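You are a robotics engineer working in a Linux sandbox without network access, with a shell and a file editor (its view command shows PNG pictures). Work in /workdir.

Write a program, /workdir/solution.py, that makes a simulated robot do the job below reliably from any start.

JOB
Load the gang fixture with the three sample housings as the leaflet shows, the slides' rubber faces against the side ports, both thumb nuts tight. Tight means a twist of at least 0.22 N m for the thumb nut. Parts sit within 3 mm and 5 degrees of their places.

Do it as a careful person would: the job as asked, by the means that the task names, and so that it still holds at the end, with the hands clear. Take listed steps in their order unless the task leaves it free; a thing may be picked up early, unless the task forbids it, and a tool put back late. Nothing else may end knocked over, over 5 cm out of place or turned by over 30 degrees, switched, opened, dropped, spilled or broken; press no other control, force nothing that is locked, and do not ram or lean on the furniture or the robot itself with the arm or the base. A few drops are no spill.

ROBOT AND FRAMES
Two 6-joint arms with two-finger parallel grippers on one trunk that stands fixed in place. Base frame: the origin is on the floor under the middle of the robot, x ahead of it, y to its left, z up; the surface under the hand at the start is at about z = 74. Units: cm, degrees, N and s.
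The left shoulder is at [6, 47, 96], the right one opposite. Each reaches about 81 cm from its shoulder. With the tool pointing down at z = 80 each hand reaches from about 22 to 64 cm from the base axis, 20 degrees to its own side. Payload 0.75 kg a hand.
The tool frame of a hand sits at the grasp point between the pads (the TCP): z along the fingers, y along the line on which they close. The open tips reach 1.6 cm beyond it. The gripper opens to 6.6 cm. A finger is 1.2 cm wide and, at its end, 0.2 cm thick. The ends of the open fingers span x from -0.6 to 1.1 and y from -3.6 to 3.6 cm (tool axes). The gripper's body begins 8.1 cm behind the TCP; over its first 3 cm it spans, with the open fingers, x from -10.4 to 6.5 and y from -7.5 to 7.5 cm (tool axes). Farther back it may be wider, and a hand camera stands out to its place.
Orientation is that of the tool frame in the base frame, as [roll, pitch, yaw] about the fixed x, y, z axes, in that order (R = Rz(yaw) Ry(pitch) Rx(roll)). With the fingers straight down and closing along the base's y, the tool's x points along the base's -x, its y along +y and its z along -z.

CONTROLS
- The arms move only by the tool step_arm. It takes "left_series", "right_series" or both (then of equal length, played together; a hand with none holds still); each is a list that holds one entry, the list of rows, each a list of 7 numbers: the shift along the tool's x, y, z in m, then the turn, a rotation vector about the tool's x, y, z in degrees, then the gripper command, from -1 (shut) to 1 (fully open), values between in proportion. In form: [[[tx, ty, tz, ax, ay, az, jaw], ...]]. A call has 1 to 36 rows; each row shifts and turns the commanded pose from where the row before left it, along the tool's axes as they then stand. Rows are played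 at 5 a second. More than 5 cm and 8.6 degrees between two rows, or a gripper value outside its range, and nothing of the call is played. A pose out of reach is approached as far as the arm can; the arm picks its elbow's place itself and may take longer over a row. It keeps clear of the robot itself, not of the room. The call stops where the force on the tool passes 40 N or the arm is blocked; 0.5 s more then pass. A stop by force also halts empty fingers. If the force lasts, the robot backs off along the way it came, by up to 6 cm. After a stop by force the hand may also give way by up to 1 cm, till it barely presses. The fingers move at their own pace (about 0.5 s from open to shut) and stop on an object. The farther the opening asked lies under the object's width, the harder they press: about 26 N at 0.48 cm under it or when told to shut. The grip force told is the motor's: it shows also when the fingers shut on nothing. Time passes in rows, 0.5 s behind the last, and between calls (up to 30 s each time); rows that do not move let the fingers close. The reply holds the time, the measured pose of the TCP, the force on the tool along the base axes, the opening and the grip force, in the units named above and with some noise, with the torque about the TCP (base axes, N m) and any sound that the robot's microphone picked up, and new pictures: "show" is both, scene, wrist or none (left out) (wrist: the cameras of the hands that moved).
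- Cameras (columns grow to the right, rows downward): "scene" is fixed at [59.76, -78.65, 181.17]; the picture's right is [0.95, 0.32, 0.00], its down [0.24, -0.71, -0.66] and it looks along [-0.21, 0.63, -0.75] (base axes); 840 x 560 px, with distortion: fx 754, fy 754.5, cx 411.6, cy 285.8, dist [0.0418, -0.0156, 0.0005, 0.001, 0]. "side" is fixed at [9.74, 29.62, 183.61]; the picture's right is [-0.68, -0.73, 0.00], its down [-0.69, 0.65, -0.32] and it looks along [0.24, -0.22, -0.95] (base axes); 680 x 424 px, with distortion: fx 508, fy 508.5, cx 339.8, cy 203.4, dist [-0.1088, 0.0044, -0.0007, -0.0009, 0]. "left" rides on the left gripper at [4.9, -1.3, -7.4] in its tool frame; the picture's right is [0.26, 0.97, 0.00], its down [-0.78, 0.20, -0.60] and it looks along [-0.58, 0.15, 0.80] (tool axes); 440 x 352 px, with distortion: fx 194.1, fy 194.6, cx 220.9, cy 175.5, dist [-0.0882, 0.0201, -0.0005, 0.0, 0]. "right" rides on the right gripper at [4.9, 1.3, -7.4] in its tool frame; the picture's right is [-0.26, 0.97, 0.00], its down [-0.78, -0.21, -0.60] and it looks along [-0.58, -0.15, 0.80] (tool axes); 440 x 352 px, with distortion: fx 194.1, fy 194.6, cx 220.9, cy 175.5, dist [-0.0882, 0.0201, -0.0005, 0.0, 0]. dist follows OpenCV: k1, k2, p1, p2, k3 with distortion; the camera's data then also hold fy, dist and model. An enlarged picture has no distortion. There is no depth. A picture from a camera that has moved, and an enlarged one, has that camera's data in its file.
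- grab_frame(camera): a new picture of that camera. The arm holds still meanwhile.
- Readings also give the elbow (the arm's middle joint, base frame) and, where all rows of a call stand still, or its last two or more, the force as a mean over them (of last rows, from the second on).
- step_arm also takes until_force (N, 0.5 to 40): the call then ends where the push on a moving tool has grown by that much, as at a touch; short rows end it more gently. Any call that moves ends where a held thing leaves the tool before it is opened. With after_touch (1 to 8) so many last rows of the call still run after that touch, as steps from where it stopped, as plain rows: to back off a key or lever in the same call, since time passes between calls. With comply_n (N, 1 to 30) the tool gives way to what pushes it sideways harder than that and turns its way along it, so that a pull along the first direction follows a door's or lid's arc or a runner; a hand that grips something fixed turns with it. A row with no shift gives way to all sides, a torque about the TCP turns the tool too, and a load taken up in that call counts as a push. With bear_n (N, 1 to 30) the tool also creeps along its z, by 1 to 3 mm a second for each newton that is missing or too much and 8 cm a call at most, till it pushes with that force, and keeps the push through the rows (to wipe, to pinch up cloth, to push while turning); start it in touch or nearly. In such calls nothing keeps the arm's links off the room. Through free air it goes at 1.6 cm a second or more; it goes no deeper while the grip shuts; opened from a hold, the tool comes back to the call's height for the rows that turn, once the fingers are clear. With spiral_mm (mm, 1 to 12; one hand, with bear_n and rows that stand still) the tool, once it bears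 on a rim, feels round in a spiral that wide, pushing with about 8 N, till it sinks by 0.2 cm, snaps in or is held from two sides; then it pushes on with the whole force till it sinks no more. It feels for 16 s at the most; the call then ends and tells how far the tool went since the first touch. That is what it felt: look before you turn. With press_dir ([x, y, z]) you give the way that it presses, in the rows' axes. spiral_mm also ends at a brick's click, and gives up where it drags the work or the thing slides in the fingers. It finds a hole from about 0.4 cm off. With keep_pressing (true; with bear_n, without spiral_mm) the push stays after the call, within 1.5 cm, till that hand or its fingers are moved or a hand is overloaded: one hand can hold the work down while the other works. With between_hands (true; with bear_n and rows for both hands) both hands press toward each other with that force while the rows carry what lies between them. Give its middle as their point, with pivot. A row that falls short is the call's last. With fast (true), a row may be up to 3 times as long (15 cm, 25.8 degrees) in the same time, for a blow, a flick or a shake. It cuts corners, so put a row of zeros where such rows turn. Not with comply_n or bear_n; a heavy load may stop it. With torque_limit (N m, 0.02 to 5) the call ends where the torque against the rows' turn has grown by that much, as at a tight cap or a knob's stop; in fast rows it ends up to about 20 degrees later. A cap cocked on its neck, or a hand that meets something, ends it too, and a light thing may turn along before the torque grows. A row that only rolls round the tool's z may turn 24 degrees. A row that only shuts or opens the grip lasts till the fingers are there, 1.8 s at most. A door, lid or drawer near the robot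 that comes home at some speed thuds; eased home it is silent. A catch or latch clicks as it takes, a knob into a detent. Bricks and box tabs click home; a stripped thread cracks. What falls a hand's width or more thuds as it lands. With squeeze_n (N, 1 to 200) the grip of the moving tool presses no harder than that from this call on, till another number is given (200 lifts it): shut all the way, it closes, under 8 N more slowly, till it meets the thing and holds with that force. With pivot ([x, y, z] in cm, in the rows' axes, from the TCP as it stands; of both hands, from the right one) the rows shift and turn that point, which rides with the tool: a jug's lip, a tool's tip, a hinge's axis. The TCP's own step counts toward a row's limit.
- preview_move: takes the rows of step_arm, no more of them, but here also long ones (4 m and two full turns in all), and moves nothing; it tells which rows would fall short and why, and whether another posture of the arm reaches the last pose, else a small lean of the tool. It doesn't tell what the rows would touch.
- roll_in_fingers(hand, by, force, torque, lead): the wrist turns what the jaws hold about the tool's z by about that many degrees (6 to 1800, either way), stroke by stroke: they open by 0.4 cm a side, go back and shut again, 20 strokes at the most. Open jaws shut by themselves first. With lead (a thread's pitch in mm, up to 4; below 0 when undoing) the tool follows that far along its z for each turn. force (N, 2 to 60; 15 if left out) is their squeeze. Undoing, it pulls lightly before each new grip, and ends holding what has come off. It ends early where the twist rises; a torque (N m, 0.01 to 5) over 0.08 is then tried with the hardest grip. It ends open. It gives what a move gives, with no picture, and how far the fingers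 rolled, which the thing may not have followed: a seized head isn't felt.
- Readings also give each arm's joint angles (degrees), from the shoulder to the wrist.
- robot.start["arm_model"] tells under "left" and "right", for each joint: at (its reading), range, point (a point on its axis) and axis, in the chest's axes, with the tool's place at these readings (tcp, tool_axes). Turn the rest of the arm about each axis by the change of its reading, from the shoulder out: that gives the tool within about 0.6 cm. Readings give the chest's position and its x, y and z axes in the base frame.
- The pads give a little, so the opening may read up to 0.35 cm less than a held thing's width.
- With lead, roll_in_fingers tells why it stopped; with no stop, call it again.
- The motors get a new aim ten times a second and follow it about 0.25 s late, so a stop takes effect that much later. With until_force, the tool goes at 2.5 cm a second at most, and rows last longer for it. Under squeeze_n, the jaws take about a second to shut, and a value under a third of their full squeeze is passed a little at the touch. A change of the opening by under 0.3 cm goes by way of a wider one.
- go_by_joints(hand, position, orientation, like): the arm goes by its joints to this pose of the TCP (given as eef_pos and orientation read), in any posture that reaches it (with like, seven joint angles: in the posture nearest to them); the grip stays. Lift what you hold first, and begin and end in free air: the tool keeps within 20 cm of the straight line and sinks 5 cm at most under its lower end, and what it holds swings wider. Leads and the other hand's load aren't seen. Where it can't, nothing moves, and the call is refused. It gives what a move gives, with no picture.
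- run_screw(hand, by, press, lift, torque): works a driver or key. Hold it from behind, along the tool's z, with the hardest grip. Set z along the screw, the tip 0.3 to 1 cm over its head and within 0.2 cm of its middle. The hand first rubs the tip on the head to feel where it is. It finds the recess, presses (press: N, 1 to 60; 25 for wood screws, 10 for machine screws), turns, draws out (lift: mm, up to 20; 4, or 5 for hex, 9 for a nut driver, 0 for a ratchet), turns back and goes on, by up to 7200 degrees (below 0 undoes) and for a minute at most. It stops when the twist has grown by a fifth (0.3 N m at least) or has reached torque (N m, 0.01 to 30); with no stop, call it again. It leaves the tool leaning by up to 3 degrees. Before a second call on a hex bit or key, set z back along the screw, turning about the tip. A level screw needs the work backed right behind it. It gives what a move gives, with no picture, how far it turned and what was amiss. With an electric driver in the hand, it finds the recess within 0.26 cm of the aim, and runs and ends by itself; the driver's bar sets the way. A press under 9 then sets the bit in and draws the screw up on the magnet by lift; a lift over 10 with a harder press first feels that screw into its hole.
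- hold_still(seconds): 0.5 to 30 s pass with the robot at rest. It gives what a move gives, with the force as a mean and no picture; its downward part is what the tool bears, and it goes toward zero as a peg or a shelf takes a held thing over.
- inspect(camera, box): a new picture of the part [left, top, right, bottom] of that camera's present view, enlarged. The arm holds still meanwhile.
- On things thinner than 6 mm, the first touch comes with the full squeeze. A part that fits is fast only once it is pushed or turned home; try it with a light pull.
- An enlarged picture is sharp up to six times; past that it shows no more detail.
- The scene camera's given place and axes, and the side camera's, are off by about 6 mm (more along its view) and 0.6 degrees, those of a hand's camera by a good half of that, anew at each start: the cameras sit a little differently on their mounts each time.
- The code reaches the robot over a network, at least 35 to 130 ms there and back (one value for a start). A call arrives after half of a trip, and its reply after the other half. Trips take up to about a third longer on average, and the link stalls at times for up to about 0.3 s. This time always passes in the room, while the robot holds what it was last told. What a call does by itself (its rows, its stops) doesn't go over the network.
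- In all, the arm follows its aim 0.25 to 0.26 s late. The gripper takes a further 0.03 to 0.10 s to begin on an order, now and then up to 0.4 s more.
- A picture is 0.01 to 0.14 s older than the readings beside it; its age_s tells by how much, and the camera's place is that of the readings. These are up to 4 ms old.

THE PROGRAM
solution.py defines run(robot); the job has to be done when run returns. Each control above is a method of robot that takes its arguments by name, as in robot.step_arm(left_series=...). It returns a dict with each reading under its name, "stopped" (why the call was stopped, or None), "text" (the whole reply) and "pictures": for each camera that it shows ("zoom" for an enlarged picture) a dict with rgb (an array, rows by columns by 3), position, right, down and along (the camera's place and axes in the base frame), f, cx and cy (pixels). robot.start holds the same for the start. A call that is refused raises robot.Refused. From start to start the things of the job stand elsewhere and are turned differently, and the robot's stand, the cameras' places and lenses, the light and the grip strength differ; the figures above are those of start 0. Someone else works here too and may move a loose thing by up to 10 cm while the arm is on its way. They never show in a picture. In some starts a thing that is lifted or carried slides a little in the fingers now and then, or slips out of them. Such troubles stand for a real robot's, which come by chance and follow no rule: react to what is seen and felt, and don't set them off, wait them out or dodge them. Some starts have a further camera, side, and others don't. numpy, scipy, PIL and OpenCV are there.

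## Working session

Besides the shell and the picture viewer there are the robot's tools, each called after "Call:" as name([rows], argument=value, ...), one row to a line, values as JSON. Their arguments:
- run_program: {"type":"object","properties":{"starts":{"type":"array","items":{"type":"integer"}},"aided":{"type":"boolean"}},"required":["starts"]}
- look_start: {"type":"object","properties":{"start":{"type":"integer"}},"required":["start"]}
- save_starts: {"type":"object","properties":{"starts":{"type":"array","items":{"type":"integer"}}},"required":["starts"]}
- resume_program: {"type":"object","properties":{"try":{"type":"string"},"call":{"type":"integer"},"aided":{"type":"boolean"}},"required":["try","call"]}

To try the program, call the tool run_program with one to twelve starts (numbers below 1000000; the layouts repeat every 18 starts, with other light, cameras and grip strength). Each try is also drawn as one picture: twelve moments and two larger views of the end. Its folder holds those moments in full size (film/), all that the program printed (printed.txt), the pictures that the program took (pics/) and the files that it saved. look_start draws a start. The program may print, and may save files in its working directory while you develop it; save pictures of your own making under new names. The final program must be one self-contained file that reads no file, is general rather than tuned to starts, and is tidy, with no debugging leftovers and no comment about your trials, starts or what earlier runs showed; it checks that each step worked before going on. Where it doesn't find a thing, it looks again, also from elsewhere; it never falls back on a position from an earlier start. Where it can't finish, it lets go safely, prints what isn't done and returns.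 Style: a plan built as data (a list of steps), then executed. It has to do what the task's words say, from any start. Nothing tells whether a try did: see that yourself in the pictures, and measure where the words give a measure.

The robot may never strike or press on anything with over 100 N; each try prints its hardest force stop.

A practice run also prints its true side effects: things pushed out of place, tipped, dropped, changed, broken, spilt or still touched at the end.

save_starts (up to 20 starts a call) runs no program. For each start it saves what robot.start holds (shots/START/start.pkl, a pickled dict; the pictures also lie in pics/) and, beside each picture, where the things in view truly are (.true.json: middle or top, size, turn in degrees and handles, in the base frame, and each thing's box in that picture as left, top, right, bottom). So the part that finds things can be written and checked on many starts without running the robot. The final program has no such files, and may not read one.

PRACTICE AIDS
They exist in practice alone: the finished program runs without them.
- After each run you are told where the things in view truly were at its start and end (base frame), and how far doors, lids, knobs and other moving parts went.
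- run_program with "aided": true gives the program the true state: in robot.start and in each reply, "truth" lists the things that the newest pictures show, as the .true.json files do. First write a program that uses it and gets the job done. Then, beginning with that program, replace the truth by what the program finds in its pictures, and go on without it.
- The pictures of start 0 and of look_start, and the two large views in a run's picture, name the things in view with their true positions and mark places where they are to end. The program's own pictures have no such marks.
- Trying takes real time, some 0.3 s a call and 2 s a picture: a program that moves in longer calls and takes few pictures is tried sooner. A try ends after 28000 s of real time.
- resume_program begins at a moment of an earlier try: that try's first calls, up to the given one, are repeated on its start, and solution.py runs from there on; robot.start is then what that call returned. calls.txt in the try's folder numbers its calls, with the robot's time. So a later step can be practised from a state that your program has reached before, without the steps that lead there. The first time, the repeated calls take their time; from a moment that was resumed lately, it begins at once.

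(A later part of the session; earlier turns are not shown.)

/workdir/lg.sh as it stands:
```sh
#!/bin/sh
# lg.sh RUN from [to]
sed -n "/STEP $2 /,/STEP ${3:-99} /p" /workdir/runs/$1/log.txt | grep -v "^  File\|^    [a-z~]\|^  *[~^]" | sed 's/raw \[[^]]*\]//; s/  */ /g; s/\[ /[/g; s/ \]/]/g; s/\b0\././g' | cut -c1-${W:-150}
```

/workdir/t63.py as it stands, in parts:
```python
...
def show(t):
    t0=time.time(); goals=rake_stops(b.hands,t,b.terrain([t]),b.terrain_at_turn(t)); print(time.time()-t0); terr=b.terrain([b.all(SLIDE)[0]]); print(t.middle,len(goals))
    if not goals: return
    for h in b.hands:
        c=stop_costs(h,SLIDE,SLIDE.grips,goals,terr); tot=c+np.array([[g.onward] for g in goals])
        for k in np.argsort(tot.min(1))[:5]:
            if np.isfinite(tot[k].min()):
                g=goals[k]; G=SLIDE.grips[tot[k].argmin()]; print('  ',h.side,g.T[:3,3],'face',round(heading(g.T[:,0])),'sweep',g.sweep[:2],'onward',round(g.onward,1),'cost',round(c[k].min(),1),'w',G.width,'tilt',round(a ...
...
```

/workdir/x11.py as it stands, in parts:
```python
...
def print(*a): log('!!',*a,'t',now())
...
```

```bash
cd /workdir; for s in 109 127 111 115 122 137 108 110 112 120 125 133; do echo "== $s"; grep -E "!!" runs/051_start$s/log.txt | grep -v "takes 0.3" | sed 's/; the commanded.*t /; t /; s/: stopped in row/ row/' | cut -c1-140;  W=200 ./lg.sh 051_start$s 19 | grep "stroke.*STOP" | awk '{printf "%s/%s ",$2,$(NF-1)}'; grep "takes 0.3" runs/051_start$s/log.txt | awk '{printf "%s ",$10}'; echo; done; echo; W=140 ./lg.sh 051_start110 15 18 | grep -E "STEP|TRUTH|put off"; ls runs/051_start110/film
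```

```text
== 109
!! load: a housing is not where it was t 414.3
36.9/3.21 8.1/3.2 198.4/3.25 13.8/3.19 7.8/3.17 12.9/3.2 6.8 5.9 6.8 6.0 
== 127
!! load: the slide has slid in the fingers t 515.6
!! load: a nipple lies the other way round t 916.7
!! load: the right arm was stopped row 8 (right hand): the held thing left the tool; t 960.8
!! a nipple has left the fingers t 962.8
59.6/3.18 3.3/3.22 61.0/3.09 2.3/3.19 1.0/3.23 3.5/3.2 6.8 6.1 6.8 6.1 
== 111
205.4/3.26 4.4/3.28 215.5/3.3 8.6/3.24 6.6/3.22 22.8/3.22 6.5/3.22 6.7 6.0 6.7 6.0 
== 115
!! load: the right arm was stopped row 5 (right hand): the held thing left the tool; t 343.5
!! a slide has left the fingers t 345.5
!! load: the slide has slid in the fingers t 408.3
!! load: the left arm has not got to where it was sent t 453.0
!! load: the left arm was stopped row 6 (left hand): the force on the tool passed its limit at 40 N (the readings are from after the stop); 
194.5/3.22 11.7/3.2 19.6/3.21 24.3/3.2 10.9/3.2 10.6/3.29 6.7 6.1 6.7 6.1 
== 122
!! load: the right arm was stopped row 5 (right hand): the held thing left the tool; t 345.2
!! a slide has left the fingers t 347.3
!! load: the left arm has not got to where it was sent t 426.1
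!! load: the left arm was stopped row 8 (left hand): the held thing left the tool; t 514.4
!! a slide has left the fingers t 515.5
!! load: the slide has slid in the fingers t 704.7
!! load: a sleeve is not where it was t 824.7
!! load: a sleeve is not where it was t 889.5
213.8/3.22 3.8/3.21 3.1/3.2 212.9/3.3 32.3/3.21 3.8/3.18 2.1/3.22 5.3/3.19 6.7 6.0 6.7 6.0 
== 137
!! load: a sleeve was missed t 643.8
!! load: a nipple is not where it was t 889.2
!! load: a bar has been shifted t 959.0
46.3/3.19 15.9/3.21 186.0/3.28 5.4/3.23 14.7/3.22 8.7/3.21 6.8 5.9 6.8 5.9 
== 108
!! tighten: the right arm was stopped row 27 (right hand): the held thing left the tool; t 1403.8
73.2/3.24 13.3/3.21 79.4/2.95 126.2/3.21 40.1/3.23 41.3/3.14 9.9/3.2 12.0/3.2 12.4/3.21 6.8 6.4 6.8 6.4 
== 110
77.3/3.21 21.2/3.19 54.5/3.18 28.5/3.22 18.3/3.2 5.2/3.28 6.8 6.0 6.9 6.0 
== 112
!! load: the slide has slid in the fingers t 527.2
!! load: a slide is not where it was t 554.2
40.1/3.19 16.0/3.17 218.3/3.29 28.0/3.3 3.7/3.3 14.3/3.21 17.6/3.19 6.7 6.0 6.8 6.1 
== 120
!! load: the slide has slid in the fingers t 321.3
!! load: the slide has slid in the fingers t 392.5
38.6/3.22 8.0/3.2 37.8/3.21 6.0/3.19 7.2/3.19 6.6/3.16 6.7 6.0 6.7 6.1 
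== 125
!! load: a nipple lies the other way round t 868.7
38.4/3.16 8.7/3.21 33.5/3.21 2.8/3.23 9.4/3.19 1.5/3.22 6.7 6.0 6.7 6.0 
== 133
!! load: the right hand has met something t 365.2
!! load: the right arm was stopped row 11 (right hand): the held thing left the tool; t 372.2
!! a slide has left the fingers t 374.3
!! load: the slide has slid in the fingers t 469.8
!! load: the slide has slid in the fingers t 525.8
!! load: the slide has slid in the fingers t 602.1
!! load: the slide has slid in the fingers t 685.6
20.0/3.19 2.0/3.28 27.5/3.25 2.4/3.29 2.6/3.28 2.4/3.27 7.3 6.0 7.3 6.0 

STEP 15 load left nipple t 629.2 cpu 70.85 MB 294
 put off .09 .12
 TRUTH nipple centre [-.9 8.8 11.8] believed [-.97 9. 11.79] foot 10.0 yaw -155.0 tilt 0
STEP 16 load middle nipple t 670.3 cpu 74.46 MB 294
 put off .06 .12
 TRUTH nipple centre [-.9 .1 11.8] believed [-.97 . 11.79] foot 10.0 yaw -58.0 tilt 0
STEP 17 load right nipple t 705.5 cpu 77.81 MB 294
 put off .08 .18
 TRUTH nipple centre [-.9 -8.9 11.8] believed [-.97 -9. 11.79] foot 10.0 yaw -54.0 tilt 0
STEP 18 load bar t 737.0 cpu 78.52 MB 294
00_0s.png
01_72s.png
02_123s.png
03_217s.png
04_318s.png
05_466s.png
06_589s.png
07_707s.png
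08_848s.png
09_1008s.png
10_1126s.png
11_1388s.png
```

```bash
cd /workdir && python3 - <<'E'
import cv2,numpy as np
a=cv2.imread('runs/051_start110/film/11_1388s.png'); print(a.shape)
b=cv2.imread('runs/051_start110/film.png'); print(b.shape)
h=b.shape[0]
cv2.imwrite('tmp/show.png',b[int(h*.55):])
E
W=230 ./lg.sh 051_start115 9 11 | sed -n '/slid in the fingers/,/passed its limit/p' | grep -v "^left_\|^right_\|^chest" | head -30;  W=230 ./lg.sh 051_start122 9 11 | grep -B4 -A1 "astray" | cut -c1-200
```

```text
(400, 640, 3)
(1000, 1280, 3)
!! load: the slide has slid in the fingers t 408.3
 carry left slide [6.23 .64 14.14] to None [-5.5 39.5 .] sweep None tilt 47 yaw 75 w 4.5 cost 26.03 t 410.1
 look 51 slide 0 [.01 -.01 -. -.05 -.03 .02] .57 169 .03
 look 51 slide 1 [-.39 .59 -.25 -7.11 -4.77 -.31] .72 187 10.36
 line up [-.17 .08 .]
 set down [-.04 .04 -.08]
 look 52 slide 0 [-.11 .12 -.04 .04 -.02 .21] .76 205 .44
 TRUTH slide centre [-5.8 39.6 5.3] believed [-5.61 39.62 5.26] foot .0 yaw 30.0 tilt 0
 carry left slide [-5.61 39.62 -.04] to middle slide [6.65 . 2.2] sweep None tilt 53 yaw 74 w 4.5 cost 12.93 t 429.9
 look 53 slide 0 [-.02 -.01 -.02 .01 -.01 .48] .84 212 .09
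 line up [.16 -.04 -.11]
 width 4.46 4.5 [.13 -.07 -.12]
 look 54 slide 0 [.01 .02 .05 -.74 -.01 .41] .54 167 1.67
 look 54 slide 1 [.02 .03 -.04 -1.01 .87 -.03] .65 204 1.13
 look 55 fixture 0 [. . . . . .] .0 0 .0
 look 55 fixture 1 [. . . . . .] .0 0 .0
 short .36 -2.1
 short .23 -1.5
 short .24 -2.5
 line up [.03 .52 -.24]
 astray [-45.39 64.67 13.63 29.4 53.39 -34.7] [-45.59 57.56 24.47 33.04 47.86 -39.13] [.08 -2.6 1. .7 -1.2 -1.3] t: 453.0
left joints allo
 TRUTH slide centre [6.7 -.4 18.6] believed [5.31 .92 19.17] foot 13.2 yaw -91.0 tilt 2
 TRUTH slide centre [4.5 -23.2 5.9] believed [5.31 .92 19.17] foot .6 yaw -91.0 tilt 0
 TRUTH slide centre [-.3 -23.1 5.9] believed [5.31 .92 19.17] foot .6 yaw -91.0 tilt 0
!! load: the left arm has not got to where it was sent t 453.0
 carry left slide [5.12 .85 13.88] to middle slide [6.65 . 2.2] sweep None tilt 53 yaw 74 w 4.5 cost 7.05 t 456.9
 look 56 slide 0 [.11 . .06 -.12 -.17 -.01] .6 189 1.11
 look 56 slide 1 [.1 -.02 .06 -.15 -.05 -1.15] .71 222 3.46
 look 57 fixture 0 [. . . . . .] .0 0 .0
 look 50 fixture 1 [. . . . . .] .0 0 .0
 line up [-.17 .16 .64]
 line up [-.28 -.04 .5]
 line up [-.15 .23 .53]
 astray [-43.69 64.93 12.96 25.31 54.29 -40.9] [-43.93 56.95 23.88 27.24 48.93 -43.29] [-.01 -2.6 1. .7 -1.2 -1.3] t: 426.1
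left_eef_pos: [63.95, 1.23, 97.68]
```

View /workdir/tmp/show.png

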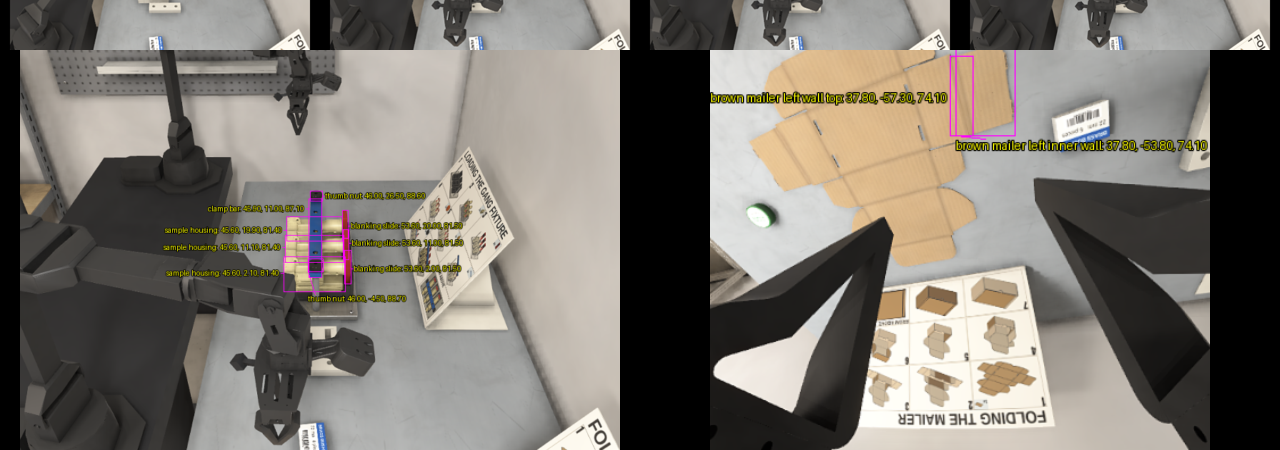

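```bash
cd /workdir && W=200 ./lg.sh 051_start115 9 10 | sed -n '/not got to where/,$p' | grep -v "^left_\|^right_\|^chest\|look" | cut -c1-150 | head -48; echo; W=200 ./lg.sh 051_start133 9 10 | grep -v "look" | cut -c1-150 | head -16
```

```text
!! load: the left arm has not got to where it was sent t 453.0
 carry left slide [5.12 .85 13.88] to middle slide [6.65 . 2.2] sweep None tilt 53 yaw 74 w 4.5 cost 7.05 t 456.9
 line up [-.02 -.03 .76]
 line up [.04 -.03 .05]
 insert .9 [-.57 .19 -8.43] [.6, -.6, -.6]
 trim [-.37 -.14 -8.36]
 insert .9 [-.32 .1 -7.85] [14.8, -14.4, -3.7]
 insert .9 [-.18 .11 -7.05] [15.1, -14.9, -2.6]
 insert .9 [.14 -.17 -5.71] [-3.6, 3.6, -.1]
 trim [.16 .02 -5.5]
 insert .9 [.15 -.07 -4.56] [-5.2, 7.4, 1.0]
 insert .9 [-.16 -.04 -3.89] [8.8, -8.4, -3.1]
 trim [-.04 -.06 -3.93]
 insert .9 [-.15 .08 -2.24] [3.6, -2.8, 1.7]
 insert .9 [-.15 .08 -1.38] [-10.7, 10.8, .7]
 insert .9 [-.09 .08 -.8] [-9.1, 10.7, .7]
 insert .9 [-.23 .14 -.39] [2.7, -3.1, 2.2]
 insert .9 [-.08 .1 -.06] [-6.5, 9.1, 2.6]
 put off .21 .22
 TRUTH slide centre [6.6 . 7.5] believed [6.65 . 7.5] foot 2.2 yaw -90.0 tilt 0
STEP 10 load left slide t 490.6 cpu 90.84 MB 295

STEP 9 load middle slide t 338.5 cpu 66.19 MB 264
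 carry right slide [-5. -23.05 .19] to None [-11.5 -10. .] sweep None tilt 8 yaw 90 w 4.38 cost 21.57 t 272.4
 line up [.08 -.01 .08]
 width 4.36 4.38 [.08 -.01 .1]
 short 1.04 11.8
 short 1.04 14.8
 TRUTH slide centre [-11.3 -9.8 5.3] believed [-11.31 -10.34 9.11] foot .0 yaw -90.0 tilt 2
 TRUTH slide centre [-.3 -23.1 5.9] believed [-11.31 -10.34 9.11] foot .6 yaw -92.0 tilt 0
 TRUTH slide centre [4.5 -23.2 5.9] believed [-11.31 -10.34 9.11] foot .6 yaw -92.0 tilt 0
!! load: the right hand has met something t 365.2
 carry right slide [-11.25 -10.33 3.81] to None [-14.5 2. .] sweep None tilt 8 yaw 90 w 4.38 cost 22.31 t 367.3
 TRUTH slide centre [-.3 -23.1 5.9] believed [-11.31 -10.34 9.11] foot .6 yaw -92.0 tilt 0
 TRUTH slide centre [-20.7 3.9 2.2] believed [-11.31 -10.34 9.11] foot .0 yaw -144.0 tilt 90
 TRUTH slide centre [4.5 -23.2 5.9] believed [-11.31 -10.34 9.11] foot .6 yaw -92.0 tilt 0
!! load: the right arm was stopped: stopped in row 11 (right hand): the held thing left the tool; the commanded pose is now the measured one t 372.2
!! a slide has left the fingers t 374.3
```

```bash
cd /workdir && rm -rf src_ctx17 && cp -r src src_ctx17 && python3 final.py && cp solution.py final_c.py && diff final_b.py solution.py; wc solution.py; head -30 solution.py; grep -n "log(\|truth\|open(\|pickle" solution.py
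```

```text
unused __str__ 668
2383 lines
1657c1657,1659
<     ways = ways[terrain.gaps(pose(middle + np.linspace(0 * ways, ways, 24)), 0.6 * outline, 0)[0].min(0) > -0.05]
---
>     tracks = pose(middle + np.linspace(0 * ways, ways, 24))
>     free = [terrain.gaps(tracks, share * outline, 0)[0].min(0) > -0.05 for share in (0.6, 0.4, 0.2)]
>     ways = ways[next(filter(np.any, free), free[0])]
2060c2062
<                 return self.run_down(thing)
---
>                 return self.leave_nut(thing)
2086,2092d2087
<     def run_down(self, nut):
<         """Turn a nut most of the way down its stud."""
<         while nut.wrench.turns < 4.4:
<             if self.turn_nut(nut, 2 * Wrench.SPAN) < 2 * Wrench.SPAN - 10:
<                 raise Trouble(f"the {nut.seat.name} binds")
<         self.leave_nut(nut)
< 
2108,2109c2103
<                 hand.relax(0.5 * (wrench.turns < 2))
<                 return wrench.stroke(angle - Wrench.SPAN)
---
>                 break
2111c2105,2112
<         raise nut.lost("is not on its stud")
---
>         else:
>             raise nut.lost("is not on its stud")
>         hand.relax(0.5 * (wrench.turns < 2))
>         turned = wrench.stroke(angle - Wrench.SPAN)
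>         hand.relax()
>         if hand.width < nut.grip.width - 0.6:
>             raise Trouble(f"the fingers have slipped off the {nut.seat.name}")
>         return turned
2235c2236,2237
<         things = self.loads() or [thing for thing in self.all(seat.kind) if not (thing.seat and thing.seat.thing is thing)]
---
>         placed = [other.thing for other in self.due]
>         things = self.loads() or [thing for thing in self.all(seat.kind) if thing not in placed]
2265,2266c2267,2268
<     def tighten(self, name):
<         """Turn a nut till, in a slow stroke from a new grip, it takes the full torque at once; see that it is down."""
---
>     def go_to_nut(self, name):
>         """Start the nut of that name on its stud, unless it is on it, and bring the open hand over it."""
2269,2271c2271,2285
<         hand, angle = nut.wrench.hand, Wrench.SLOW
<         hand.opening = hand.OPEN
<         self.hover(hand, nut.wrench.tool, 4.0)
---
>         nut.wrench.hand.opening = Hand.OPEN
>         self.hover(nut.wrench.hand, nut.wrench.tool, 4.0)
>         return nut
> 
>     def run_down(self, name):
>         """Turn a nut most of the way down its stud, so that the bar stays level when the other one is tightened."""
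>         nut = self.go_to_nut(name)
>         while nut.wrench.turns < 4.4:
>             if self.turn_nut(nut, 2 * Wrench.SPAN) < 30:
>                 raise Trouble(f"the {name} binds")
>         self.leave_nut(nut)
> 
>     def tighten(self, name):
>         """Turn a nut till, in a slow stroke from a new grip, it takes the full torque at once; see that it is down."""
>         nut, angle = self.go_to_nut(name), Wrench.SLOW
2276c2290
<             angle = 2 * Wrench.SPAN if turned > angle - 10 else Wrench.SLOW
---
>             angle = Wrench.SLOW * (2 if turned > angle - 10 else 1)
2352c2366,2367
<     (Loader.load, "bar"), (Loader.load, "right nut"), (Loader.load, "left nut"),
---
>     (Loader.load, "bar"),
>     *[(step, f"{place} nut") for place in ("right", "left") for step in (Loader.load, Loader.run_down)],
  2382  15342 122885 solution.py
"""Loads the gang fixture: three housings, their slides, sleeves and nipples, the clamp bar and two thumb nuts.

Each arm first calibrates itself on the fixture with its hand camera; then the hands survey the table. Things are found by
colour and placed exactly by fitting their edges. Each one is looked at before it is gripped, in the fingers and in its seat.
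The steps are listed in PLAN, at the end. Units are cm and degrees; a pose is a 4 x 4 matrix.
"""
from copy import copy
from functools import cache, cached_property, partial
from itertools import product
from operator import itemgetter

import cv2
import numpy as np
from scipy.spatial import ConvexHull, KDTree
from scipy.spatial.transform import Rotation

# ---------------------------------------------------------------- geometry

PIXEL_ORIGIN = 0.5
X, Y, UP = np.eye(3)


def turn(vector):
    """Rotation matrix of a rotation vector in degrees."""
    return cv2.Rodrigues(np.radians(np.asarray(vector, float)))[0]


def turn_of(R):
    """Rotation vector, in degrees, of a rotation matrix."""
    return np.degrees(cv2.Rodrigues(np.ascontiguousarray(R, float))[0].ravel())
242:        levels = np.log(cv2.GaussianBlur(self.rgb.astype(np.float32), (0, 0), 0.8) + 8) - table
249:            image = cv2.GaussianBlur(np.log(self.rgb.astype(np.float32) + 18), (0, 0), 0.8 * scale)
774:    return np.log(np.percentile(np.vstack(seen), 58, axis=0) + 8).astype(np.float32)
924:    `stand` is the pose of the robot's base frame. The readings are off from the truth; `errors` holds the
```

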